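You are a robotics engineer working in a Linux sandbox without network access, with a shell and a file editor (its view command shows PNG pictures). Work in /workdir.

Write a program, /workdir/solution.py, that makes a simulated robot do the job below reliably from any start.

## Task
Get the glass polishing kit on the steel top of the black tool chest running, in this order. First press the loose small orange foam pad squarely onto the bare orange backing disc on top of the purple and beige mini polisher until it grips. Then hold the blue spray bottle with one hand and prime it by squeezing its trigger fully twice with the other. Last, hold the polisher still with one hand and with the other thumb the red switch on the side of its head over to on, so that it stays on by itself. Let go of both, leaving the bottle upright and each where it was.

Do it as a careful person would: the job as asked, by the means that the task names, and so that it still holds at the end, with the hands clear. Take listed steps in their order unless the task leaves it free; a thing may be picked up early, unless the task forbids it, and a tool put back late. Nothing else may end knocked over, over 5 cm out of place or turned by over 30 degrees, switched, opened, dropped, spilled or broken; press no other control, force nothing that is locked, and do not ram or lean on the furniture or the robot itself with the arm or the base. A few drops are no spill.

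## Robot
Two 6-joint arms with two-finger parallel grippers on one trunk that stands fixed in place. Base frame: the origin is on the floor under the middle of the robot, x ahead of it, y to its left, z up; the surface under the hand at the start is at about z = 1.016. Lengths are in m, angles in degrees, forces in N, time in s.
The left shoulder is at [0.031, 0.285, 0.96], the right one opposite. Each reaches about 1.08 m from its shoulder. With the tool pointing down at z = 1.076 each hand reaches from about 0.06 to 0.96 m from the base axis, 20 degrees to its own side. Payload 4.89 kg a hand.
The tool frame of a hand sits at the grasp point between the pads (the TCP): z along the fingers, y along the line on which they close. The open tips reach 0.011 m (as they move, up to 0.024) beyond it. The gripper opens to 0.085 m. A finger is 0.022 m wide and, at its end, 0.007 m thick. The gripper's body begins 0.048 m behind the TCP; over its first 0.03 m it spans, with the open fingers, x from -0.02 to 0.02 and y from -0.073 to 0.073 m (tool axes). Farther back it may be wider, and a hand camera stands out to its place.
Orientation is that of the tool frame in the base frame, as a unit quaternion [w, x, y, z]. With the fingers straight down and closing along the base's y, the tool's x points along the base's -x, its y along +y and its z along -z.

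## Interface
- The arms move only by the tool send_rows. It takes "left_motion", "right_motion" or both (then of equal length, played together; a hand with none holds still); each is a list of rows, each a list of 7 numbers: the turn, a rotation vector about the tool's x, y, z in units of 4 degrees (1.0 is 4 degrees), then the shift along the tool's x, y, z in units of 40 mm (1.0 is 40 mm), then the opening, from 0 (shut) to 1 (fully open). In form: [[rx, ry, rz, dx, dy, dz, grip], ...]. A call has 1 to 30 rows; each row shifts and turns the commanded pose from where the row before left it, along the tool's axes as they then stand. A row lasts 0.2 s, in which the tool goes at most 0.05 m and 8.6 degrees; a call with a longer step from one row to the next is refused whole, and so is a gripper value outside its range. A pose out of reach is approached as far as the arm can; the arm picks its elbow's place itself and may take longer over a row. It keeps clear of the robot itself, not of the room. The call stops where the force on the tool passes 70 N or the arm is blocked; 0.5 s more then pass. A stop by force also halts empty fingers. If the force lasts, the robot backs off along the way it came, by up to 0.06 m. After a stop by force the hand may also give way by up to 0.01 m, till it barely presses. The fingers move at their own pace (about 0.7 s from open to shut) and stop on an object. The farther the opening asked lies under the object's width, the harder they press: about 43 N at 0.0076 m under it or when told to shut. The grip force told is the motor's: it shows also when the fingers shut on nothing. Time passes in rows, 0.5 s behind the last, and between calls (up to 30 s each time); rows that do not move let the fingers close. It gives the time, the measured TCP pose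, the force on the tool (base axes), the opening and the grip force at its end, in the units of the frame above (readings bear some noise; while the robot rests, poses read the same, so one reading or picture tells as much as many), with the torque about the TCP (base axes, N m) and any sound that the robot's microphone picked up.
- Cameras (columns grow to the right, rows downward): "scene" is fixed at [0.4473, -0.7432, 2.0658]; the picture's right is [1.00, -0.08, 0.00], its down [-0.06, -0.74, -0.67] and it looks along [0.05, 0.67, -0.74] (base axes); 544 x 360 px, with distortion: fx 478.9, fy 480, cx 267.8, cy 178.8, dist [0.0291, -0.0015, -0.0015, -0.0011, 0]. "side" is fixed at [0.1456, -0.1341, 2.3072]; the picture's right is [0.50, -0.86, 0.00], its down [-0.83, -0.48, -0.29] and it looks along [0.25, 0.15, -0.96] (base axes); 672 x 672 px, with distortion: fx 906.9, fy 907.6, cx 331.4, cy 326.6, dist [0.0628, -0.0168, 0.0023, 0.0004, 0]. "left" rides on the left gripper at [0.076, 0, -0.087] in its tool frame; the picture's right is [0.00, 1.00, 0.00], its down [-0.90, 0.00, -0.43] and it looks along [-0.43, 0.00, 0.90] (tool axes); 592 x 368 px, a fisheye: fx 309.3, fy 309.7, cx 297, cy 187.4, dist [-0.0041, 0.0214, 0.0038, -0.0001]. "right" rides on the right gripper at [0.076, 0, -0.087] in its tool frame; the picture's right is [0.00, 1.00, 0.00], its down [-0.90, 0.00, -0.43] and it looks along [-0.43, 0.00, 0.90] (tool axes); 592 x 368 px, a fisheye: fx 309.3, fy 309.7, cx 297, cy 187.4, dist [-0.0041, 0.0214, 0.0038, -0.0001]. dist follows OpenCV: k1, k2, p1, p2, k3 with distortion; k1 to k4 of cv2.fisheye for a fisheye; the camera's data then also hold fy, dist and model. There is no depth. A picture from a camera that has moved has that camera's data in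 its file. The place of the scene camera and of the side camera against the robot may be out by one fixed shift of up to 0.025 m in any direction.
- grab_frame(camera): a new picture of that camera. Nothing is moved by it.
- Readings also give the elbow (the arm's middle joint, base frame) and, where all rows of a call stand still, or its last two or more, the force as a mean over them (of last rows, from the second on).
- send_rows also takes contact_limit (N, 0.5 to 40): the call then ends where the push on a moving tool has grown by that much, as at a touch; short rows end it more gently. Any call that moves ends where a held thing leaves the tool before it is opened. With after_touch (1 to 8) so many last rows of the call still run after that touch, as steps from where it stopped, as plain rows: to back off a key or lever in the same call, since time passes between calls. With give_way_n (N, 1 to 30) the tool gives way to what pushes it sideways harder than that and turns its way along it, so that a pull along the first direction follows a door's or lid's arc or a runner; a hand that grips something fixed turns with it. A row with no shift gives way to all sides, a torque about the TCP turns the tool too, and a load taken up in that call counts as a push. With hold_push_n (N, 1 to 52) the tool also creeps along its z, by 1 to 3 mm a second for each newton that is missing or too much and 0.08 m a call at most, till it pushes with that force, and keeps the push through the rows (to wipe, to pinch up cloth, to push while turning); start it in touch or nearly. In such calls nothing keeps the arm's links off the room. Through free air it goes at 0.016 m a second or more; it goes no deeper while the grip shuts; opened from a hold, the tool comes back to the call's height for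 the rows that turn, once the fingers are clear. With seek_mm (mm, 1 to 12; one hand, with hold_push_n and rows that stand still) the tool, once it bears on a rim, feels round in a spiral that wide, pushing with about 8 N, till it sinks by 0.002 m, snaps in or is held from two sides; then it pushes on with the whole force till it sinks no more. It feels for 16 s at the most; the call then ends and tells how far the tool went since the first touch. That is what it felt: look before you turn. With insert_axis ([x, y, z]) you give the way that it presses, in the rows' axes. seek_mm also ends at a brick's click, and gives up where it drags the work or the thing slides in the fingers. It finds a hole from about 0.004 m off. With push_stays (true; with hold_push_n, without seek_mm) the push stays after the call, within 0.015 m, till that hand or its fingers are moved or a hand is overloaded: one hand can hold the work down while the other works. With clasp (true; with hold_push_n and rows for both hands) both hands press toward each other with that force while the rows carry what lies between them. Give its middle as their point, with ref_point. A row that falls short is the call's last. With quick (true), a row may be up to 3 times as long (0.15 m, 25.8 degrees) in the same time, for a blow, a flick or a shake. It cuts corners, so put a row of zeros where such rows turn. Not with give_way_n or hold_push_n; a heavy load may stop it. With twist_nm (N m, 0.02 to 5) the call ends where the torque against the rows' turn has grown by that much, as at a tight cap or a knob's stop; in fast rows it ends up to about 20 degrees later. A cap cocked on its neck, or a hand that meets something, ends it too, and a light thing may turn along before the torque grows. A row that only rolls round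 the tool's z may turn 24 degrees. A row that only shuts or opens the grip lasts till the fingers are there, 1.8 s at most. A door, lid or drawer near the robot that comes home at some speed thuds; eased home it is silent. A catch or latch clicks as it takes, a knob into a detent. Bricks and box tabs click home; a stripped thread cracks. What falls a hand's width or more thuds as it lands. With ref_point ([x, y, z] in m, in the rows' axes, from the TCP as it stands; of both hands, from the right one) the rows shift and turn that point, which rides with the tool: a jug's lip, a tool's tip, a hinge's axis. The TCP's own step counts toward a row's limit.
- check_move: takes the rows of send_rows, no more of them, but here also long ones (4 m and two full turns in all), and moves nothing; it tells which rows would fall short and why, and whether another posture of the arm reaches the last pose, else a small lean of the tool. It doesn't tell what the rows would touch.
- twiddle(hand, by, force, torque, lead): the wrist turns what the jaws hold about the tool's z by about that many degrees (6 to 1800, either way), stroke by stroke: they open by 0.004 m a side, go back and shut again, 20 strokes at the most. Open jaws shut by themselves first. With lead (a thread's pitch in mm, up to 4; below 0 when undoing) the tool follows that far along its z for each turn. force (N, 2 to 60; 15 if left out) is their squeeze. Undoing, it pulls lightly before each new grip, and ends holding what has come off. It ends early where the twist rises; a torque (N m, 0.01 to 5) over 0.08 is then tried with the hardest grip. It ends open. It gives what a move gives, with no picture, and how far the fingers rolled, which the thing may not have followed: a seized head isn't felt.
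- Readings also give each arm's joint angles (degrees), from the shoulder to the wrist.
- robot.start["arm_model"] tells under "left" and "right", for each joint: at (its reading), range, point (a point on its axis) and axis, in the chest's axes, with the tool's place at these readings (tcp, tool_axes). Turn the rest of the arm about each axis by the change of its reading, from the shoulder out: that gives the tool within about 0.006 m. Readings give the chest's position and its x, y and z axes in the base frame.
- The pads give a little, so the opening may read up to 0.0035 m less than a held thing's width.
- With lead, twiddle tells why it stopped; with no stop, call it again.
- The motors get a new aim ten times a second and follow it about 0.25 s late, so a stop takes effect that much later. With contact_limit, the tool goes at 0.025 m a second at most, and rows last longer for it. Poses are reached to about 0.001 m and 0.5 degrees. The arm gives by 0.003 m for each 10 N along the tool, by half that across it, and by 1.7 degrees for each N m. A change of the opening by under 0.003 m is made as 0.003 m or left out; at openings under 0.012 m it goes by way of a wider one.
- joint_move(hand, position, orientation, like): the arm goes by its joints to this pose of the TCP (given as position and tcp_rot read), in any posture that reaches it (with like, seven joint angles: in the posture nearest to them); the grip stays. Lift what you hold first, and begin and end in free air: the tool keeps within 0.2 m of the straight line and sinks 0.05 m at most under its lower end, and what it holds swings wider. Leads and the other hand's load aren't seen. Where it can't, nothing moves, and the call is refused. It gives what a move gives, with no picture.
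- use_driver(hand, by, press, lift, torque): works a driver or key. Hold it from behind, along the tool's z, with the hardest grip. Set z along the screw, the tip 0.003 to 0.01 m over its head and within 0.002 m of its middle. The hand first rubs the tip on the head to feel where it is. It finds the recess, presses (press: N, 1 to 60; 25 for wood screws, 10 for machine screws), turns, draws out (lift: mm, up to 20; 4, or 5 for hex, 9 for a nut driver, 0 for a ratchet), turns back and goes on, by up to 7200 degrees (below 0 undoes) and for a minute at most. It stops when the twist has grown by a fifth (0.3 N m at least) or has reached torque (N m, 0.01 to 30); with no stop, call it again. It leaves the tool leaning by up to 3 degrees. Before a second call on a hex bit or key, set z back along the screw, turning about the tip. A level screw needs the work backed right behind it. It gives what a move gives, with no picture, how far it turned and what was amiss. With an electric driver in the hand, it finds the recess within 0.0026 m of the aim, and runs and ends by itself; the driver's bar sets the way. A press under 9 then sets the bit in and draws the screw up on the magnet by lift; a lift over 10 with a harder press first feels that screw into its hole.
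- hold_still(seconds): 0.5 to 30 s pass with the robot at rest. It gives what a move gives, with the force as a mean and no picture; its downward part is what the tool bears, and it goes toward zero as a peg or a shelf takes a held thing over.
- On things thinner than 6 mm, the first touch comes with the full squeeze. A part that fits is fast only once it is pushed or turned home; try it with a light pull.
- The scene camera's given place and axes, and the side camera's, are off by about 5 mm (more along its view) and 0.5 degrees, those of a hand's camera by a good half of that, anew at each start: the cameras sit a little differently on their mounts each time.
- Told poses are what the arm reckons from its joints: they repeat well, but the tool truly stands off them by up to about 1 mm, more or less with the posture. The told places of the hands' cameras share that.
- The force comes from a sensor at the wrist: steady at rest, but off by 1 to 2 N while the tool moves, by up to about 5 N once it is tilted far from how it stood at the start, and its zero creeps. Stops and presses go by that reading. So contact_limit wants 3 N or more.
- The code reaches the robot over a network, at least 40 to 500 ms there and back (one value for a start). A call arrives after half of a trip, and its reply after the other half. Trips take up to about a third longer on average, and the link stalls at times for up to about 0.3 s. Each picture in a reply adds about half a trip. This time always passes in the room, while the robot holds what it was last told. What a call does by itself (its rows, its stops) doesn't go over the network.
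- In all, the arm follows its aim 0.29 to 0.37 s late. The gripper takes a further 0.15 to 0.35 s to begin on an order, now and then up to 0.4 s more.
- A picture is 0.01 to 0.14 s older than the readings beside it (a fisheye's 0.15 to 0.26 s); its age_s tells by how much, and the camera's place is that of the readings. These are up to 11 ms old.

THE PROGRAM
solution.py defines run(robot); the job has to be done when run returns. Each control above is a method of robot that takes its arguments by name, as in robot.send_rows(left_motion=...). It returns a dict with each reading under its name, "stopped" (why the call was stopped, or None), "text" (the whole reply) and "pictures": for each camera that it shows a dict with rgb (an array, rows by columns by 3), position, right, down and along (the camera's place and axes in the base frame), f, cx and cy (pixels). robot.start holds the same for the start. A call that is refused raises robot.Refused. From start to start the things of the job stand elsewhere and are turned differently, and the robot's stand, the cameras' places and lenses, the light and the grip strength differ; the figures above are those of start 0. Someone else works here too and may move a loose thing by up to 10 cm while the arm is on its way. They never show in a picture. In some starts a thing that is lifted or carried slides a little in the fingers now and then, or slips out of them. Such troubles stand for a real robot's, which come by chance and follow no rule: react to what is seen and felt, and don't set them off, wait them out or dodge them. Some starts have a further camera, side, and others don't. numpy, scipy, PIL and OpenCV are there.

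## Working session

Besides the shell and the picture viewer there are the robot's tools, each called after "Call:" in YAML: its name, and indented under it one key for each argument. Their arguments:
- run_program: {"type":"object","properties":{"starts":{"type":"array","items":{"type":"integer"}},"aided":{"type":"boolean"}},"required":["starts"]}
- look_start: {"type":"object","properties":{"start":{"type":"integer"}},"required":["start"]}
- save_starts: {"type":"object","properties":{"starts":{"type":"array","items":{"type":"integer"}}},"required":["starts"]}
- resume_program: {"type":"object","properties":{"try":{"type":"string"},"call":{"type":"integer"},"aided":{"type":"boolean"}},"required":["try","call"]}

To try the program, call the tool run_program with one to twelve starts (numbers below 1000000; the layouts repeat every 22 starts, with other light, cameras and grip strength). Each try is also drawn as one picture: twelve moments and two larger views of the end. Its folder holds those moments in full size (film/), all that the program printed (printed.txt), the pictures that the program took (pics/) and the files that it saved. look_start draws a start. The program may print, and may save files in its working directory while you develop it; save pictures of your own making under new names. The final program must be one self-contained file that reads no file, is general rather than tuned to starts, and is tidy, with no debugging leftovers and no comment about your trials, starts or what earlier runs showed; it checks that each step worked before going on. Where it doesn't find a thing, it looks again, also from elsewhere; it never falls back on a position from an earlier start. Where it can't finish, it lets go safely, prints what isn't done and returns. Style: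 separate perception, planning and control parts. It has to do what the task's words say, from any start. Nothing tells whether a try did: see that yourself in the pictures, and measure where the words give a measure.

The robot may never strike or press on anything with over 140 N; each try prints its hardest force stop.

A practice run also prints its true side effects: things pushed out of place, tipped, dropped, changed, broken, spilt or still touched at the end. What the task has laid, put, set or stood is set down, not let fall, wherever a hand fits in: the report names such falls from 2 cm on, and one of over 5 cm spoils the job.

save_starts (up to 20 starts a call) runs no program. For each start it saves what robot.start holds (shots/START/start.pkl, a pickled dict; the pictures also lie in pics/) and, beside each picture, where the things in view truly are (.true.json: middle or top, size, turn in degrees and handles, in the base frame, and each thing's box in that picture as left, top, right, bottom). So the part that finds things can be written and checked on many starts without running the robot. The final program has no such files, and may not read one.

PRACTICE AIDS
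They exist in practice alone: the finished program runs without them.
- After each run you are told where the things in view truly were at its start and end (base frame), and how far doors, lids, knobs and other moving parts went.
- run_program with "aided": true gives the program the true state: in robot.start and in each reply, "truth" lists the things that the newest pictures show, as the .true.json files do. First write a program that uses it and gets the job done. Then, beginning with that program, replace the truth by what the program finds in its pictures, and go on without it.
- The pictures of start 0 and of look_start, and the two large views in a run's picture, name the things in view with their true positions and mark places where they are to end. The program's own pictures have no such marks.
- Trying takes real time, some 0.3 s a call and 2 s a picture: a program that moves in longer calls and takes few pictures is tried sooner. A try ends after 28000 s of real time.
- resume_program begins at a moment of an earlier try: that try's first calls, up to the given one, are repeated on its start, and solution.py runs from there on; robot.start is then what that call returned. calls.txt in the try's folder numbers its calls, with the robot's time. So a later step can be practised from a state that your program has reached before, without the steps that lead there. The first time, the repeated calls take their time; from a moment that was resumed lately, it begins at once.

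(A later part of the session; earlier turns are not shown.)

```bash
cd /workdir; ls; wc -l main.py; sed -n 1,400p main.py
```

```text
camlib.py
colstat.py
exp_head.py
kin.py
main.py
mont.py
pics
runs
sheet.py
shots
solution.py
start0
t_dims.py
t_fit.py
t_plan.py
t_spot.py
tools_list.py
v
1147 main.py
"""Fit the pad to the mini polisher, prime the spray bottle and switch the polisher on.

Lengths are in metres, angles in degrees, forces in newtons. A thing's place is
[x, y, z, heading] of its foot in the base frame.
"""
import itertools
import re
from collections import namedtuple

import cv2
import numpy as np
from scipy.ndimage import map_coordinates, maximum_filter
from scipy.spatial.transform import Rotation


class Unfinished(Exception):
    """The job can't be carried on."""


# ----------------------------------------------------------------------------------------------
# Geometry
# ----------------------------------------------------------------------------------------------

TOP = 1.016
UP = np.array([0.0, 0.0, 1.0])
OPEN = 0.085
SIDES = ("left", "right")

Pose = namedtuple("Pose", "position axes")


def unit(vectors):
    return vectors / (np.linalg.norm(vectors, axis=-1, keepdims=True) + 1e-12)


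def wrapped(angle):
    return (angle + 180.0) % 360.0 - 180.0


def apart(first, second):
    """The horizontal distance between two points or places."""
    return float(np.hypot(first[0] - second[0], first[1] - second[1]))


def level(heading):
    """The horizontal unit vector with this heading."""
    return np.array([np.cos(np.radians(heading)), np.sin(np.radians(heading)), 0.0])


def turn(axis, angle):
    return cv2.Rodrigues(np.radians(angle) * np.asarray(axis, float))[0]


def turn_between(first, second):
    """The rotation vector, in radians and the first axes, that leads to the second axes."""
    return Rotation.from_matrix(first.T @ second).as_rotvec()


def pointing(heading, dip):
    """Tool axes with the fingers along a heading, dipped below level, and the camera beneath."""
    return turn(UP, heading) @ turn([0, 1, 0], 90.0 + dip)


def moved(pose, shift):
    return Pose(pose.position + shift, pose.axes)


def backed(pose, distance):
    return moved(pose, -distance * pose.axes[:, 2])


def between(start, end, step, angle):
    """Evenly spaced poses on the straight way from start (left out) to end."""
    shift, rotation = end.position - start.position, turn_between(start.axes, end.axes)
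    count = int(max(np.linalg.norm(shift) / step, np.degrees(np.linalg.norm(rotation)) / angle)) + 1
    return [Pose(start.position + shift * share, start.axes @ cv2.Rodrigues(rotation * share)[0])
            for share in np.arange(1, count + 1) / count]


def put(place, points):
    """Points given in a thing's own axes, in the base frame."""
    return np.asarray(points, float) @ turn(UP, place[3]).T + place[:3]


def rings(profile, count=48):
    """Points on level circles about the z axis, given as (radius, height)."""
    return np.array([radius * level(angle) + height * UP for radius, height in profile
                     for angle in np.arange(count) * 360.0 / count])


def barrel(radius, start, end, height):
    """Points on the two ends of a cylinder that lies along x."""
    return rings([(radius, start), (radius, end)], 24)[:, [2, 0, 1]] + height * UP


def lattice(xs, ys, zs):
    return np.array(list(itertools.product(xs, ys, zs)), float)


# ----------------------------------------------------------------------------------------------
# The things, each in its own axes
# ----------------------------------------------------------------------------------------------

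# Ranges of hue, saturation and brightness, and the mix of red, green and blue that shows edges.
Colour = namedtuple("Colour", "hue saturation brightness mix")
ORANGE = Colour((12, 46), (0.42, 1.0), (0.20, 2.0), (1, 0, -1))
RED = Colour((340, 10), (0.40, 1.0), (0.18, 2.0), (1, -1, 0))
PURPLE = Colour((280, 338), (0.14, 0.6), (0.12, 2.0), (0.6, -1, 0.4))
BEIGE = Colour((28, 80), (0.06, 0.34), (0.30, 2.0), None)
BLUE = Colour((188, 226), (0.26, 0.8), (0.22, 2.0), (-1, 0, 1))
NAVY = Colour((212, 245), (0.42, 1.0), (0.12, 2.0), (-0.5, -0.5, 1))
BLACK = Colour((0, 359.99), (0.0, 0.3), (0.0, 0.6), None)

# A convex part of one colour; its outline counts where coordinate `axis` lies within `span`.
Part = namedtuple("Part", "colour points axis span")
# A box with its upright edges rounded by `radius`, which adds to its half sizes.
Solid = namedtuple("Solid", "centre half radius")
# `inside` shows `colour` and `outside` doesn't, with x toward the camera; `marks` tell the heading.
Thing = namedtuple("Thing", "name colour inside outside marks parts solids")

PAD_HEIGHT = 0.023
DISC_HEIGHT = 0.099
HANDLE = (0.084, 0.0, 0.040)
SWITCH_ON = (-0.0105, 0.045, 0.031)
LAMP = (-0.029, 0.038, 0.031)
BOTTLE_WAIST = (0.0, 0.0, 0.090)
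TRIGGER = (0.047, 0.0, 0.165)

DISC_PART = Part(ORANGE, rings([(0.0358, 0.096), (0.0358, 0.091)]), 2, (0.0955, 1.0))
STACK_PART = Part(ORANGE, rings([(0.0387, 0.1193), (0.0358, 0.091)]), 2, (0.118, 1.0))
GRIP_PART = Part(PURPLE, barrel(0.0305, 0.040, 0.098, 0.030), 0, (0.050, 0.086))
SWITCH_PART = Part(RED, np.vstack([lattice((-0.0123,), (0.040, 0.045), (0.0228, 0.0372)),
                                   lattice((0.0123,), (0.040, 0.042), (0.0228, 0.0372))]), 2, (0.0, 1.0))

# x runs from the disc toward the battery, y toward the side with the switch.
POLISHER = Thing(
    "polisher", ORANGE, rings([(0.0, 0.098), (0.014, 0.098), (0.027, 0.098)], 8),
    rings([(0.058, 0.098)], 16),
    [(PURPLE, lattice((0.06, 0.075, 0.09), (-0.015, 0.0, 0.015), (0.04,))),
     (BEIGE, lattice((0.155, 0.19, 0.225), (-0.022, 0.0, 0.022), (0.095,)))],
    [DISC_PART, GRIP_PART, SWITCH_PART],
    [Solid((0.0, 0.0, 0.0495), (0.0, 0.0, 0.0495), 0.037),
     Solid((0.0, 0.0, 0.032), (0.035, 0.028, 0.032), 0.010),
     Solid((0.090, 0.0, 0.031), (0.050, 0.030, 0.031), 0.0),
     Solid((0.191, 0.0, 0.050), (0.052, 0.037, 0.050), 0.0),
     Solid((0.221, 0.012, 0.054), (0.0, 0.0, 0.054), 0.007),
     Solid((0.255, 0.0, 0.022), (0.012, 0.012, 0.012), 0.0)])
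POLISHER_WITH_PAD = POLISHER._replace(
    inside=POLISHER.inside + 0.012 * UP, outside=rings([(0.062, 0.110)], 16),
    parts=[STACK_PART, GRIP_PART, SWITCH_PART],
    solids=POLISHER.solids + [Solid((0.0, 0.0, 0.110), (0.0, 0.0, 0.011), 0.039)])
POLISHER_SIDE = POLISHER_WITH_PAD._replace(parts=[SWITCH_PART])

PAD = Thing(
    "pad", ORANGE, rings([(0.0, 0.02), (0.014, 0.02), (0.028, 0.02)], 8),
    rings([(0.060, 0.014)], 16), [],
    [Part(ORANGE, rings([(0.0387, 0.0218), (0.036, 0.002)]), 2, (0.021, 1.0))],
    [Solid((0.0, 0.0, 0.0115), (0.0, 0.0, 0.0115), 0.038)])

# x runs along the nozzle.
BOTTLE = Thing(
    "bottle", BLUE,
    np.array([(0.75 * radius, side * radius, height) for side in (-0.6, 0.0, 0.6)
              for radius, height in ((0.033, 0.122), (0.029, 0.136), (0.023, 0.150))]),
    np.vstack([lattice((0.0,), (-0.053, 0.053), (0.10, 0.12, 0.14)),
               lattice((0.0,), (-0.038, 0.038), (0.165,)),
               lattice((0.0,), (-0.008, 0.008), (0.195, 0.215))]),
    [(NAVY, lattice((0.055, 0.060), (-0.003, 0.003), (0.214,))),
     (BLACK, lattice((0.025, 0.035, 0.045), (-0.003, 0.003), (0.212,)))],
    [Part(BLUE, rings([(0.035, 0.1115), (0.0306, 0.130), (0.024, 0.145), (0.0173, 0.160),
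                       (0.014, 0.171)]), 2, (0.0, 0.160)),
     Part(NAVY, barrel(0.0076, 0.052, 0.0625, 0.214), 2, (0.0, 1.0))],
    [Solid((0.0, 0.0, 0.066), (0.0, 0.0, 0.066), 0.035),
     Solid((0.0, 0.0, 0.160), (0.0, 0.0, 0.030), 0.024),
     Solid((0.0165, 0.0, 0.211), (0.050, 0.011, 0.013), 0.0)])


# ----------------------------------------------------------------------------------------------
# Perception
# ----------------------------------------------------------------------------------------------

WORK_AREA = ((0.30, -0.55), (1.05, 0.65))

Sighting = namedtuple("Sighting", "place spread shown")


class View:
    """One picture, white-balanced, with its camera model."""

    def __init__(self, camera, picture):
        self.camera = camera
        self.position = np.array(picture["position"], float)
        self.axes = np.array([picture["right"], picture["down"], picture["along"]], float).T
        self.focal = np.array([picture["f"], picture.get("fy", picture["f"])], float)
        self.centre = np.array([picture["cx"], picture["cy"]], float)
        self.dist = np.r_[np.array(picture.get("dist", []), float), np.zeros(5)]
        self.fisheye = picture.get("model") == "fisheye"
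        rgb = cv2.GaussianBlur(np.asarray(picture["rgb"], np.float32) / 255, (0, 0), 0.9)
        bright = rgb.max(axis=2)
        grey = rgb[(bright - rgb.min(axis=2) < 0.25 * bright) & (bright > 0.15) & (bright < 0.92)]
        if len(grey) > 500:
            rgb *= np.median(grey.mean(axis=1, keepdims=True) / grey, axis=0)
        self.rgb = rgb
        self.hsv = cv2.cvtColor(rgb, cv2.COLOR_RGB2HSV)
        self.masks = {}

    def project(self, points):
        x, y, z = np.moveaxis((points - self.position) @ self.axes, -1, 0)
        k = self.dist
        if self.fisheye:
            radius = np.hypot(x, y) + 1e-12
            angle = np.minimum(np.arctan2(radius, z), 1.5)
            s = angle ** 2
            scale = angle * (1 + s * (k[0] + s * (k[1] + s * (k[2] + s * k[3])))) / radius
            u, v = x * scale, y * scale
        else:
            x, y = (np.clip(c / np.maximum(z, 1e-6), -1.2, 1.2) for c in (x, y))
            s = x * x + y * y
            scale = 1 + s * (k[0] + s * (k[1] + s * k[4]))
            u = x * scale + 2 * k[2] * x * y + k[3] * (s + 2 * x * x)
            v = y * scale + 2 * k[3] * x * y + k[2] * (s + 2 * y * y)
        return np.stack([u, v], axis=-1) * self.focal + self.centre

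    def holds(self, pixels):
        return np.all((pixels > 2) & (pixels < np.array(self.rgb.shape[1::-1]) - 3), axis=-1)

    def mask(self, colour):
        if colour not in self.masks:
            hue, saturation, brightness = np.moveaxis(self.hsv, -1, 0)
            mask = (hue - colour.hue[0]) % 360 <= (colour.hue[1] - colour.hue[0]) % 360
            mask &= (saturation >= colour.saturation[0]) & (saturation <= colour.saturation[1])
            mask &= (brightness >= colour.brightness[0]) & (brightness <= colour.brightness[1])
            self.masks[colour] = mask.astype(np.float32)
        return self.masks[colour]

    def share(self, colour, points):
        """For each set of points, the share of them that show the colour."""
        return sample(self.mask(colour), self.project(points)).mean(axis=-1)

    def screened(self, point, balls):
        """Whether one of the balls (x, y, z, radius) stands between the camera and the point."""
        sight, offsets = unit(point - self.position), balls[:, :3] - self.position
        depth = offsets @ sight
        aside = np.linalg.norm(offsets - depth[:, None] * sight, axis=1)
        return bool(np.any((aside < balls[:, 3]) & (depth > 0)
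                           & (depth < np.linalg.norm(point - self.position))))

    def pixels_per_metre(self, point):
        return self.focal[0] / np.linalg.norm(point - self.position)


def sample(image, pixels):
    return map_coordinates(image, [pixels[..., 1], pixels[..., 0]], order=1)


def spot(view, thing, area, height, screens):
    """Where in the area the thing's colours fit the picture best: (score, place)."""
    x, y = np.meshgrid(*(np.arange(low, high, 0.006) for low, high in zip(*area)))
    feet = np.stack([x, y, np.full_like(x, height)], axis=-1)
    ahead = unit((view.position - feet) * (1, 1, 0))[..., None, :]

    def share(points):
        return view.share(thing.colour, feet[..., None, :] + points[:, :1] * ahead
                          + points[:, 1:2] * np.cross(UP, ahead) + points[:, 2:] * UP)

    fit = share(thing.inside) * (1 - share(thing.outside)) ** 3
    smooth = cv2.GaussianBlur(fit, (0, 0), 1.0)
    peaks = [tuple(peak) for peak in np.argwhere((smooth == maximum_filter(smooth, 7)) & (fit > 0.3))]
    best = (0.0, None)
    for peak in sorted(peaks, key=lambda peak: -smooth[peak])[:12]:
        if view.screened(feet[peak] + thing.inside[:, 2].mean() * UP, screens):
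            continue
        places = [np.r_[feet[peak], heading] for heading in np.arange(0.0, 360.0, 4.0)]
        marked = np.ones(len(places))
        for colour, points in thing.marks:
            marked *= 0.1 + 0.9 * view.share(colour, np.array([put(p, points) for p in places]))
        score = fit[peak] * (0.3 + 0.7 * np.sqrt(marked.max()))
        if score > best[0]:
            best = (score, places[np.argmax(np.roll(marked, 1) + marked + np.roll(marked, -1))])
    return best


def locate(views, thing, screens):
    """The thing's rough place on the top that most pictures agree on, or None."""
    votes = []
    for view in views:
        score, place = spot(view, thing, WORK_AREA, TOP, screens)
        if score > 0.5:
            votes.append((score * (1.5 if view.camera in SIDES else 1.0), place))
    if not votes:
        return None
    groups = [[vote for vote in votes if apart(vote[1], place) < 0.05] for _, place in votes]
    weights, places = map(np.array, zip(*max(groups, key=lambda g: sum(w for w, _ in g))))
    return np.r_[np.average(places[:, :3], axis=0, weights=weights), places[weights.argmax(), 3]]


def outline(view, part, place):
    """Points on the part's outline, in the thing's axes, and their outward normals in pixels."""
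    rays = put(place, part.points) - view.position
    sight = unit(rays.mean(axis=0))
    across = unit(np.cross(sight, view.axes[:, 1]))
    flat = rays @ np.c_[across, np.cross(sight, across)] / np.maximum(rays @ sight, 1e-3)[:, None]
    corners = part.points[cv2.convexHull(flat.astype(np.float32), returnPoints=False)[:, 0]]
    points, tangents = [], []
    for start, end in zip(corners, np.roll(corners, -1, axis=0)):
        count = int(np.linalg.norm(end - start) / 0.003) + 1
        points += [start + (end - start) * (k + 0.5) / count for k in range(count)]
        tangents += [unit(end - start)] * count
    points, tangents = np.array(points), np.array(tangents)
    pixels = view.project(put(place, points))
    along = view.project(put(place, points + 0.001 * tangents)) - pixels
    normals = unit(along[:, ::-1] * (1, -1))
    normals *= np.sign(np.sum(normals * (pixels - pixels.mean(axis=0)), axis=1))[:, None]
    keep = ((points[:, part.axis] >= part.span[0]) & (points[:, part.axis] <= part.span[1])
            & view.holds(pixels))
    return points[keep], normals[keep]


def edges(view, colour, pixels, normals, reach):
    """How far out along each normal the colour ends, in pixels; NaN where it doesn't."""
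    steps = np.arange(-reach - 3.0, reach + 3.01, 0.5)
    line = pixels[:, None] + steps[:, None] * normals[:, None]
    tone = sample(view.rgb @ np.float32(colour.mix), line)
    mask = sample(view.mask(colour), line)
    fall = tone[:, 4:-8] - tone[:, 8:-4]
    ends = (mask[:, :-12] > 0.5) & (mask[:, 12:] < 0.5) & view.holds(line[:, 12:])
    rows = np.arange(len(pixels))
    peak = np.clip(np.argmax(fall * ends, axis=1), 1, fall.shape[1] - 2)
    before, top, after = (fall[rows, peak + k] for k in (-1, 0, 1))
    fine = np.clip(0.5 * (after - before) / np.maximum(2 * top - before - after, 1e-6), -1, 1)
    sharp = ends[rows, peak] & (top > 0.2 * tone[rows, peak]) & (top > 0.012)
    return np.where(sharp, steps[peak + 6] + 0.5 * fine, np.nan)


def refine(view, thing, guess):
    """Fits the outlines of the thing's parts to the picture.

    Gives the place as this camera sees it, its covariance, and for each part the share of its
    outline that lies on an edge.
    """
    place = guess.copy()
    prior = np.diag(1 / np.array([0.03, 0.03, 0.008, 30.0]) ** 2)
    nudges = np.diag([1e-4, 1e-4, 1e-4, 0.1])
    for reach in (0.012, 0.008, 0.004, 0.003, 0.002):
        slopes, gaps, shown = [], [], []
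        for part in thing.parts:
            points, normals = outline(view, part, place)
            pixels = view.project(put(place, points))
            scale = view.pixels_per_metre(put(place, part.points.mean(axis=0)))
            gap = edges(view, part.colour, pixels, normals, max(3, round(reach * scale)))
            slope = np.stack([np.sum((view.project(put(place + nudge, points)) - pixels) * normals,
                                     axis=1) / nudge.sum() for nudge in nudges], axis=1)
            share = np.sum(np.abs(gap) < 1.0 + 0.001 * scale) / max(len(gap), 20)
            used = np.isfinite(gap) & (share > 0.4 or reach > 0.0035)
            slopes.append(slope[used])
            gaps.append(gap[used])
            shown.append(share * (share > 0.4))
        slope, gap, step = np.vstack(slopes), np.concatenate(gaps), np.zeros(4)
        for tolerance in np.geomspace(400 * reach + 1, 1.0, 6):
            weight = 0.5 / (1 + ((gap - slope @ step) / tolerance) ** 2)
            certainty = slope.T @ (slope * weight[:, None]) + prior
            step = np.linalg.solve(certainty, slope.T @ (weight * gap) + prior @ (guess - place))
        place = place + step
    ray = put(place, thing.parts[0].points.mean(axis=0)) - view.position
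    spread = np.linalg.inv(certainty) + np.diag([0.0007, 0.0007, 0.0007, 0.7]) ** 2
    spread[:3, :3] += np.outer(0.012 * ray, 0.012 * ray)
    return Sighting(place, spread, shown)


def recognise(view, thing, expected, screens):
    """The best fit of the thing at or around its expected place, or None."""
    guesses = [expected]
    _, found = spot(view, thing, (expected[:2] - 0.14, expected[:2] + 0.14), expected[2], screens)
    if found is not None:
        guesses += [found, np.r_[found[:3], expected[3]]]
    sightings = [refine(view, thing, guess) for guess in guesses]
    sightings = [s for s in sightings if s.shown[0] and abs(s.place[2] - expected[2]) < 0.016]
    if not sightings:
        return None
    best = max(sum(s.shown) for s in sightings)
    return next(s for s in sightings if sum(s.shown) > best - 0.15)


def lamp_lit(view, place):
    """Whether the lamp on the polisher's head is brighter than the housing around it."""
    across = rings([(0.0, 0.0), (0.0015, 0.0), (0.003, 0.0), (0.007, 0.0)], 12)[:, [0, 2, 1]]
    green = sample(view.rgb[..., 1], view.project(put(place, across + LAMP)))
    lamp, housing = green[:-12], np.median(green[-12:])
    return bool(np.percentile(lamp, 25) > 0.8 * housing and lamp.max() > min(1.1 * housing, 0.9))


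class Tracker:
    """A Kalman filter over the things' places and the mounting errors of the hand cameras."""

    SLOTS = {"left": slice(0, 3), "right": slice(3, 6), "polisher": slice(6, 10),
             "bottle": slice(10, 14), "pad": slice(14, 18)}

    def __init__(self):
        self.state = np.zeros(18)
        self.spread = np.diag(np.r_[[0.003, 0.003, 0.005] * 2, np.ones(12)] ** 2)
```

```bash
cd /workdir; sed -n 400,820p main.py
```

```text
        self.spread = np.diag(np.r_[[0.003, 0.003, 0.005] * 2, np.ones(12)] ** 2)
        self.standing = {}

    def place(self, thing):
        return self.state[self.SLOTS[thing.name]].copy()

    def doubt(self, thing):
        """Standard deviations of the thing's place."""
        return np.sqrt(np.diag(self.spread)[self.SLOTS[thing.name]])

    def reset(self, thing, place, doubt, heading_doubt=30.0):
        slot = self.SLOTS[thing.name]
        self.state[slot] = place
        self.spread[slot, :] = self.spread[:, slot] = 0.0
        self.spread[slot, slot] = np.diag([doubt, doubt, 0.0007, heading_doubt]) ** 2
        self.standing[thing.name] = thing

    def take_away(self, thing):
        self.standing.pop(thing.name, None)

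    def centre_in(self, thing, grasp, point):
        """The closing fingers have brought this point of the thing midway between them."""
        place, closing = self.place(thing), unit(grasp.axes[:, 1] * (1, 1, 0))
        place[:3] += closing * (closing @ (grasp.position - put(place, point)))
        self.reset(thing, place, 0.002, max(2.0, self.doubt(thing)[3]))

    def expected(self, view, thing):
        """The thing's place as it should appear to a hand camera."""
        return self.place(thing) - np.r_[view.axes @ self.state[self.SLOTS[view.camera]], 0.0]

    def update(self, view, thing, sighting):
        """Takes in a sighting; one that is far from what was expected starts the thing afresh."""
        link = np.zeros((4, len(self.state)))
        link[:, self.SLOTS[thing.name]] = np.eye(4)
        link[:3, self.SLOTS[view.camera]] = -view.axes

        def compare():
            surprise = sighting.place - link @ self.state
            surprise[3] = wrapped(surprise[3])
            return surprise, np.linalg.inv(link @ self.spread @ link.T + sighting.spread)

        surprise, certainty = compare()
        if surprise @ certainty @ surprise > 25.0:
            self.reset(thing, self.place(thing) + surprise * (1, 1, 0, 1), 0.03)
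            surprise, certainty = compare()
        gain = self.spread @ link.T @ certainty
        self.state = self.state + gain @ surprise
        self.spread = self.spread - gain @ link @ self.spread


# ----------------------------------------------------------------------------------------------
# Planning
# ----------------------------------------------------------------------------------------------

HOME = {"left": Pose(np.array([0.36, 0.33, TOP + 0.31]), pointing(0, 90)),
        "right": Pose(np.array([0.36, -0.28, TOP + 0.29]), pointing(0, 90))}
LOOKOUTS = [
    HOME,
    {"left": Pose(np.array([0.42, 0.46, TOP + 0.31]), pointing(-30, 70)),
     "right": Pose(np.array([0.48, -0.36, TOP + 0.22]), pointing(20, 75))},
    {"left": Pose(np.array([0.42, 0.18, TOP + 0.31]), pointing(15, 75)),
     "right": Pose(np.array([0.48, -0.16, TOP + 0.24]), pointing(-15, 75))}]

# Balls (x, y, z, radius) in tool axes: the gripper's body with its camera, and a pad in its grip.
HAND_BALLS = np.array([
    (0.0, 0.0, -0.072, 0.024), (0.0, 0.0, -0.100, 0.034), (0.0, 0.0, -0.130, 0.042),
    (-0.038, 0.0, -0.100, 0.020), (0.058, 0.0, -0.122, 0.022),
    (0.087, -0.008, -0.102, 0.023), (0.087, 0.008, -0.102, 0.023)])
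PAD_BALLS = np.c_[rings([(0.026, 0.012)], 8), np.full(8, 0.012)]
FINGER_BALLS = 8
MARGIN = 0.022
JOINT_MARGINS = (3, 3, 14, 3, 3, 3)

Stance = namedtuple("Stance", "joints opening")


class Arm:
    """Kinematics and bulk of one arm."""

    def __init__(self, model, reading):
        chest, axes = np.array(reading["chest position"]), np.array(reading["chest axes"]).T
        self.used = [k for k, axis in enumerate(model["axis"]) if np.any(axis)]
        self.rest, self.limits = (np.array(model[key], float)[self.used] for key in ("at", "range"))
        self.points = np.array(model["point"])[self.used] @ axes.T + chest
        self.directions = unit(np.array(model["axis"])[self.used] @ axes.T)
        self.tool = Pose(axes @ model["tcp"] + chest,
                         Rotation.from_matrix(axes @ np.array(model["tool_axes"]).T).as_matrix())

    def forward(self, joints):
        """The tool's pose, and a point and the direction of each joint's axis."""
        rotation, shift, points, directions = np.eye(3), np.zeros(3), [], []
        for point, direction, angle in zip(self.points, self.directions, joints - self.rest):
            points.append(rotation @ point + shift)
            directions.append(rotation @ direction)
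            step = turn(directions[-1], angle)
            rotation, shift = step @ rotation, step @ (shift - points[-1]) + points[-1]
        tool = Pose(rotation @ self.tool.position + shift, rotation @ self.tool.axes)
        return tool, np.array(points), np.array(directions)

    def solve(self, joints, goal):
        """Joint angles near the given ones that reach the goal with ease, or None."""
        for _ in range(12):
            tool, points, directions = self.forward(joints)
            error = np.r_[goal.position - tool.position,
                          0.3 * cv2.Rodrigues(goal.axes @ tool.axes.T)[0][:, 0]]
            if np.linalg.norm(error) < 0.001:
                spare = np.minimum(joints - self.limits[:, 0], self.limits[:, 1] - joints)
                inside = np.all(spare > JOINT_MARGINS)
                bent = np.linalg.norm(np.cross(directions[3], directions[5])) > 0.25
                return joints if inside and bent else None
            slope = np.r_[np.cross(directions, tool.position - points).T, 0.3 * directions.T]
            step = slope.T @ np.linalg.solve(slope @ slope.T + 1e-5 * np.eye(6), error)
            joints = joints + np.degrees(step * min(1.0, 0.3 / np.abs(step).max()))
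        return None

    def follow(self, joints, goal, step=0.03, angle=8.0):
        """Joint angles along the straight way to the goal, or None."""
        track = []
        for pose in between(self.forward(joints)[0], goal, step, angle):
            joints = self.solve(joints, pose)
            if joints is None:
                return None
            track.append(joints)
        return track

    def links(self, joints):
        """Balls that fill the arm up to its flange."""
        tool, (_, shoulder, elbow, forearm, wrist, flange), _ = self.forward(joints)
        aside, along = unit(wrist - forearm), tool.axes[:, 2]
        links = [(shoulder, elbow + 0.131 * aside, 0.060, 7), (elbow + 0.09 * aside, elbow, 0.060, 3),
                 (elbow, forearm, 0.043, 11), (forearm - 0.015 * aside, wrist, 0.043, 5),
                 (wrist, flange - 0.1 * along, 0.043, 4), (flange - 0.118 * along, flange, 0.043, 5)]
        return np.vstack([np.linspace((*start, radius), (*end, radius), count)
                          for start, end, radius, count in links])

    def balls(self, stance, laden=False):
        """Balls that fill the arm and its hand; those of the fingers come first."""
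        half, tip = stance.opening / 2, 0.024 - 0.013 * (stance.opening / OPEN) ** 2
        finger = np.array([(0.005, half + 0.003, tip - 0.006, 0.006),
                           (-0.005, half + 0.003, tip - 0.006, 0.006),
                           (0.0, half + 0.007, tip - 0.032, 0.012),
                           (0.0, 0.032 + 0.5 * half, -0.060, 0.020)])
        hand = np.vstack([finger[:3], finger[:3] * (1, -1, 1, 1), finger[3], finger[3] * (1, -1, 1, 1),
                          HAND_BALLS] + [PAD_BALLS] * laden)
        tool = self.forward(stance.joints)[0]
        hand[:, :3] = hand[:, :3] @ tool.axes.T + tool.position
        return np.vstack([hand, self.links(stance.joints)])


class Planner:
    """Chooses poses and ways that keep an arm off the room, the things and the other arm."""

    def __init__(self, start, tracker):
        self.arms = {side: Arm(start["arm_model"][side], start) for side in SIDES}
        self.tracker = tracker
        self.cabinet = np.array([0.60, 0.0, TOP, 0.0])

    def note_cabinet(self):
        """A wall cabinet overhangs the top from just behind where the polisher first stands."""
        self.cabinet[:2] = self.tracker.place(POLISHER)[:2]

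    def obstacles(self):
        """(name, place, solid, allowance) of all that stands still."""
        found = [("top", np.array([0.85, 0.0, TOP, 0.0]), Solid((0, 0, -0.5), (0.5, 0.9, 0.5), 0), 0),
                 ("cabinet", self.cabinet, Solid((0.36, -0.45, 0.974), (0.3, 0.5, 0.5), 0), 0)]
        for thing in self.tracker.standing.values():
            allowance = max(0.0, self.tracker.doubt(thing)[:2].max() - 0.003)
            found += [(thing.name, self.tracker.place(thing), s, allowance) for s in thing.solids]
        return found

    def gaps(self, side, stances, tracks, laden=False, touching=None):
        """For each of the arm's joint settings, its distance from each obstacle."""
        other = SIDES[side == "left"]
        balls = np.array([self.arms[side].balls(Stance(joints, stances[side].opening), laden)
                          for joints in tracks])
        columns = []
        for name, place, solid, allowance in self.obstacles():
            near = balls[:, 6:] if name == touching else balls
            over = np.abs((near[..., :3] - put(place, solid.centre)) @ turn(UP, place[3])) - solid.half
            flat = outside_by(over[..., 0], over[..., 1]) - solid.radius - allowance
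            columns.append((outside_by(flat, over[..., 2]) - near[..., 3]).min(axis=1))
        if other in stances:
            theirs = self.arms[other].balls(stances[other])
            spans = np.linalg.norm(balls[:, :, None, :3] - theirs[:, :3], axis=-1)
            columns.append((spans - balls[:, :, None, 3] - theirs[:, 3]).min(axis=(1, 2)))
        return np.array(columns).T

    def posture(self, side, pose):
        """The joint angles with which the arm takes the pose when it comes from home, or None."""
        joints = self.arms[side].rest
        for goal in (HOME[side], pose):
            track = self.arms[side].follow(joints, goal, 0.15, 25.0)
            if track is None:
                return None
            joints = track[-1]
        return joints

    def choose(self, side, options, opening, thing, run_up, stances=None):
        """Of (pose, drawback) options for work on a thing, the pose with the most room."""
        best, lowest = None, np.inf
        stances = {**(stances or {}), side: Stance(None, opening)}
        for pose, drawback in sorted(options, key=lambda option: option[1]):
            if drawback >= lowest:
                break
            postures = [self.posture(side, pose), self.posture(side, backed(pose, run_up))]
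            if any(joints is None for joints in postures):
                continue
            gaps = self.gaps(side, stances, postures, touching=thing.name).min(axis=0)
            cost = drawback + np.sum((np.maximum(0.0, MARGIN - gaps) / 0.01) ** 2)
            if cost < lowest:
                best, lowest = pose, cost
        if best is None:
            raise Unfinished(f"the {side} hand can't reach the {thing.name}")
        return best

    def roomy(self, side, stances, pose):
        """Whether the hand can take the pose well clear of all but the top."""
        joints = self.posture(side, pose)
        return joints is not None and self.gaps(side, stances, [joints])[0, 1:].min() > MARGIN

    def route(self, side, stances, goal, laden=False):
        """Corners of the shortest of some simple ways to the goal that has room, or None."""
        arm, joints = self.arms[side], stances[side].joints
        start = arm.forward(joints)[0]

        def exits(pose):
            back = backed(pose, 0.08)
            return [[], [back]] + [first + [moved(corner, rise * UP)] for rise in (0.04, 0.1, 0.17, 0.25)
                                   for first, corner in (([], pose), ([back], back))]

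        def length(corners):
            return sum(np.linalg.norm(b.position - a.position) + 0.03
                       for a, b in zip([start] + corners, corners))

        ways = sorted((out + middle + home[::-1] + [goal] for out in exits(start)
                       for middle in ([], [HOME[side]]) for home in exits(goal)), key=length)
        best, most = None, 0.012 - MARGIN
        for corners in ways[:120]:
            track = [joints]
            for corner in corners:
                leg = arm.follow(track[-1], corner)
                if leg is None:
                    break
                track += leg
            else:
                gaps = self.gaps(side, stances, track, laden)
                ramp = 0.003 * np.arange(len(track))[:, None]
                wanted = np.minimum(MARGIN, np.minimum(gaps[0] + ramp, gaps[-1] + ramp[::-1]))
                slack = np.min(gaps - wanted)
                if slack > -0.003:
                    return corners
                if slack > most and np.all(gaps > np.minimum(0.004, wanted - 0.004)):
                    best, most = corners, slack
        return best

    def over_disc(self, heading):
        """Looking down on the disc, the camera on the side away from the heading."""
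        top, options = self.tracker.place(POLISHER)[:3] + DISC_HEIGHT * UP, []
        for lean in (0, 12, 24):
            axes = turn(level(110), -lean) @ pointing(heading, 90)
            options.append((backed(Pose(top, axes), 0.053), lean / 6))
        return self.choose("right", options, OPEN, POLISHER, 0.005)

    def pad_grasp(self):
        """Across the pad's rim; leaning where the arm can't reach straight down."""
        foot, options = self.tracker.place(PAD)[:3], []
        for heading, lean in itertools.product((0, 30, -30, 60, -60, 90, -90, 120), (0, 12, 24)):
            pinch = foot + (0.0135 + 0.011 * np.sin(np.radians(lean))) * UP
            options.append((backed(Pose(pinch, pointing(heading, 90 - lean)), 0.008),
                            abs(heading) / 40 + lean / 12))
        return self.choose("right", options, OPEN, PAD, 0.075 if foot[2] < TOP + 0.05 else 0.03)

    def over_bottle(self):
        foot = self.tracker.place(BOTTLE)[:3]
        return Pose(foot + 0.28 * UP - 0.06 * level(-25), pointing(-25, 70))

    def bottle_grasp(self):
        """From the side, the fingers closing about the way in which the trigger is pushed."""
        place, options = self.tracker.place(BOTTLE), []
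        for across, skew, dip in itertools.product((90, -90), (0, -15, 15, -30, 30), (30, 40)):
            axes = pointing(place[3] + across + skew, dip)
            drawback = (skew / 20) ** 2 + (dip - 30) / 10 + 3 * max(0.0, axes[1, 2] - axes[0, 2] / 9)
            if axes[0, 2] > -0.3:
                options.append((backed(Pose(put(place, BOTTLE_WAIST), axes), 0.004), drawback))
        return self.choose("left", options, OPEN, BOTTLE, 0.08)

    def trigger_touch(self, stances):
        """The shut fingers' upper edge on the trigger."""
        place, options = self.tracker.place(BOTTLE), []
        for skew, dip in itertools.product((0, -12, 12), (30, 36, 42, 25)):
            axes = pointing(place[3] + 180 + skew, dip)
            pose = Pose(put(place, TRIGGER) - axes @ (-0.011, 0.0, 0.024), axes)
            options.append((pose, abs(skew) / 4 + abs(dip - 30) / 12))
        return self.choose("right", options, 0.0, BOTTLE, 0.075, stances)

    def polisher_grasp(self):
        """From above, between the pad and the battery, leaning off the pad."""
        place, options = self.tracker.place(POLISHER), []
        for flip, lean, roll in itertools.product((0, 180), (10, 5), (0, 8, -8, 16, -16)):
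            axes = (turn(level(place[3]), roll) @ turn(level(place[3] + 90), lean)
                    @ pointing(place[3] + flip, 90))
            options.append((Pose(put(place, HANDLE), axes), (roll / 14) ** 2))
        return self.choose("left", options, OPEN, POLISHER, 0.115)

    def switch_touch(self, stances):
        """A corner of the shut fingers on the half of the rocker that switches on."""
        place, options = self.tracker.place(POLISHER), []
        for skew, dip in itertools.product((15, 25, 8), (55, 48)):
            axes = pointing(place[3] - 90 + skew, dip)
            pose = Pose(put(place, SWITCH_ON) - axes @ (-0.011, -0.007, 0.024), axes)
            options.append((pose, abs(skew - 15) / 8 + abs(dip - 55) / 7))
        return self.choose("right", options, 0.0, POLISHER, 0.04, stances)


def outside_by(first, second):
    """Signed distance from a corner, given the signed distances from its two faces."""
    return (np.hypot(np.maximum(first, 0), np.maximum(second, 0))
            + np.minimum(np.maximum(first, second), 0))


# ----------------------------------------------------------------------------------------------
# Control
# ----------------------------------------------------------------------------------------------

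class Link:
    """The robot with its latest readings and all that it has heard."""

    def __init__(self, robot):
        self.robot = robot
        self.reading = robot.start
        self.cameras = list(robot.start["pictures"])
        self.sounds = []

    def send(self, side, rows, **options):
        self.reading = self.robot.send_rows(**{f"{side}_motion": rows}, **options)
        self.listen(self.reading)
        return not self.reading["stopped"]

    def view(self, camera):
        reply = self.robot.grab_frame(camera=camera)
        self.listen(reply)
        return View(camera, reply["pictures"][camera])

    def listen(self, reply):
        self.sounds += re.findall(r"heard: (.*)", reply.get("text") or "")

    def count(self, sound):
        return sum(line.count(sound) for line in self.sounds)


class Hand:
    """Straight moves and grips of one hand; `aim` is the pose that it was last sent to."""

    def __init__(self, link, side):
        self.link, self.side = link, side
        self.aim, self.opening = self.pose(), min(OPEN, self.read("width"))

    def read(self, name):
        return np.array(self.link.reading[f"{self.side}_{name}"], float)

    def pose(self):
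        w, x, y, z = self.read("tcp_rot")
        return Pose(self.read("position"), Rotation.from_quat([x, y, z, w]).as_matrix())

    def row(self, rotation=(0, 0, 0), shift=(0, 0, 0)):
        return [float(v) for v in (*np.degrees(rotation) / 4, *np.divide(shift, 0.04),
                                   self.opening / OPEN)]

    def move(self, corners, step=0.045, **options):
        """Goes through the corners and comes to rest; False if something stopped it."""
        rows = []
        for corner in corners:
            for pose in between(self.aim, corner, step, 8.0):
                rows.append(self.row(turn_between(self.aim.axes, pose.axes),
                                     self.aim.axes.T @ (pose.position - self.aim.position)))
                self.aim = pose
            rows.append(self.row())
        rows.append(self.row())
        for first in range(0, len(rows), 30):
            if not self.link.send(self.side, rows[first:first + 30], **options):
                self.aim = self.pose()
                return False
        return True

    def travel(self, corners, step=0.045):
        """A move through free air; False if the hand didn't get there."""
        if not self.move(corners, step):
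            return False
        pose = self.pose()
        miss = np.linalg.norm(pose.position - self.aim.position)
        twist = np.degrees(np.linalg.norm(turn_between(pose.axes, self.aim.axes)))
        if miss < 0.002 and twist < 1.2:
            return True
        self.aim = pose
        return (miss < 0.02 and self.move(corners[-1:], step)
                and np.linalg.norm(self.pose().position - self.aim.position) < 0.004)

    def feel(self, goal, force, step=0.005):
        """Moves slowly toward the goal; True if it met this much force on the way."""
        return not self.move([goal], step, contact_limit=force)

    def grip(self, opening):
        self.opening = opening
        if not self.link.send(self.side, [self.row()]):
            self.aim = self.pose()

    def grips(self, narrowest, widest, force):
        return narrowest < self.read("width") < widest and self.read("finger_force") > force


# ----------------------------------------------------------------------------------------------
# The job
# ----------------------------------------------------------------------------------------------

class Job:
    def __init__(self, robot):
        self.link = Link(robot)
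        self.hands = {side: Hand(self.link, side) for side in SIDES}
        self.left, self.right = self.hands["left"], self.hands["right"]
        self.tracker = Tracker()
        self.planner = Planner(robot.start, self.tracker)
```

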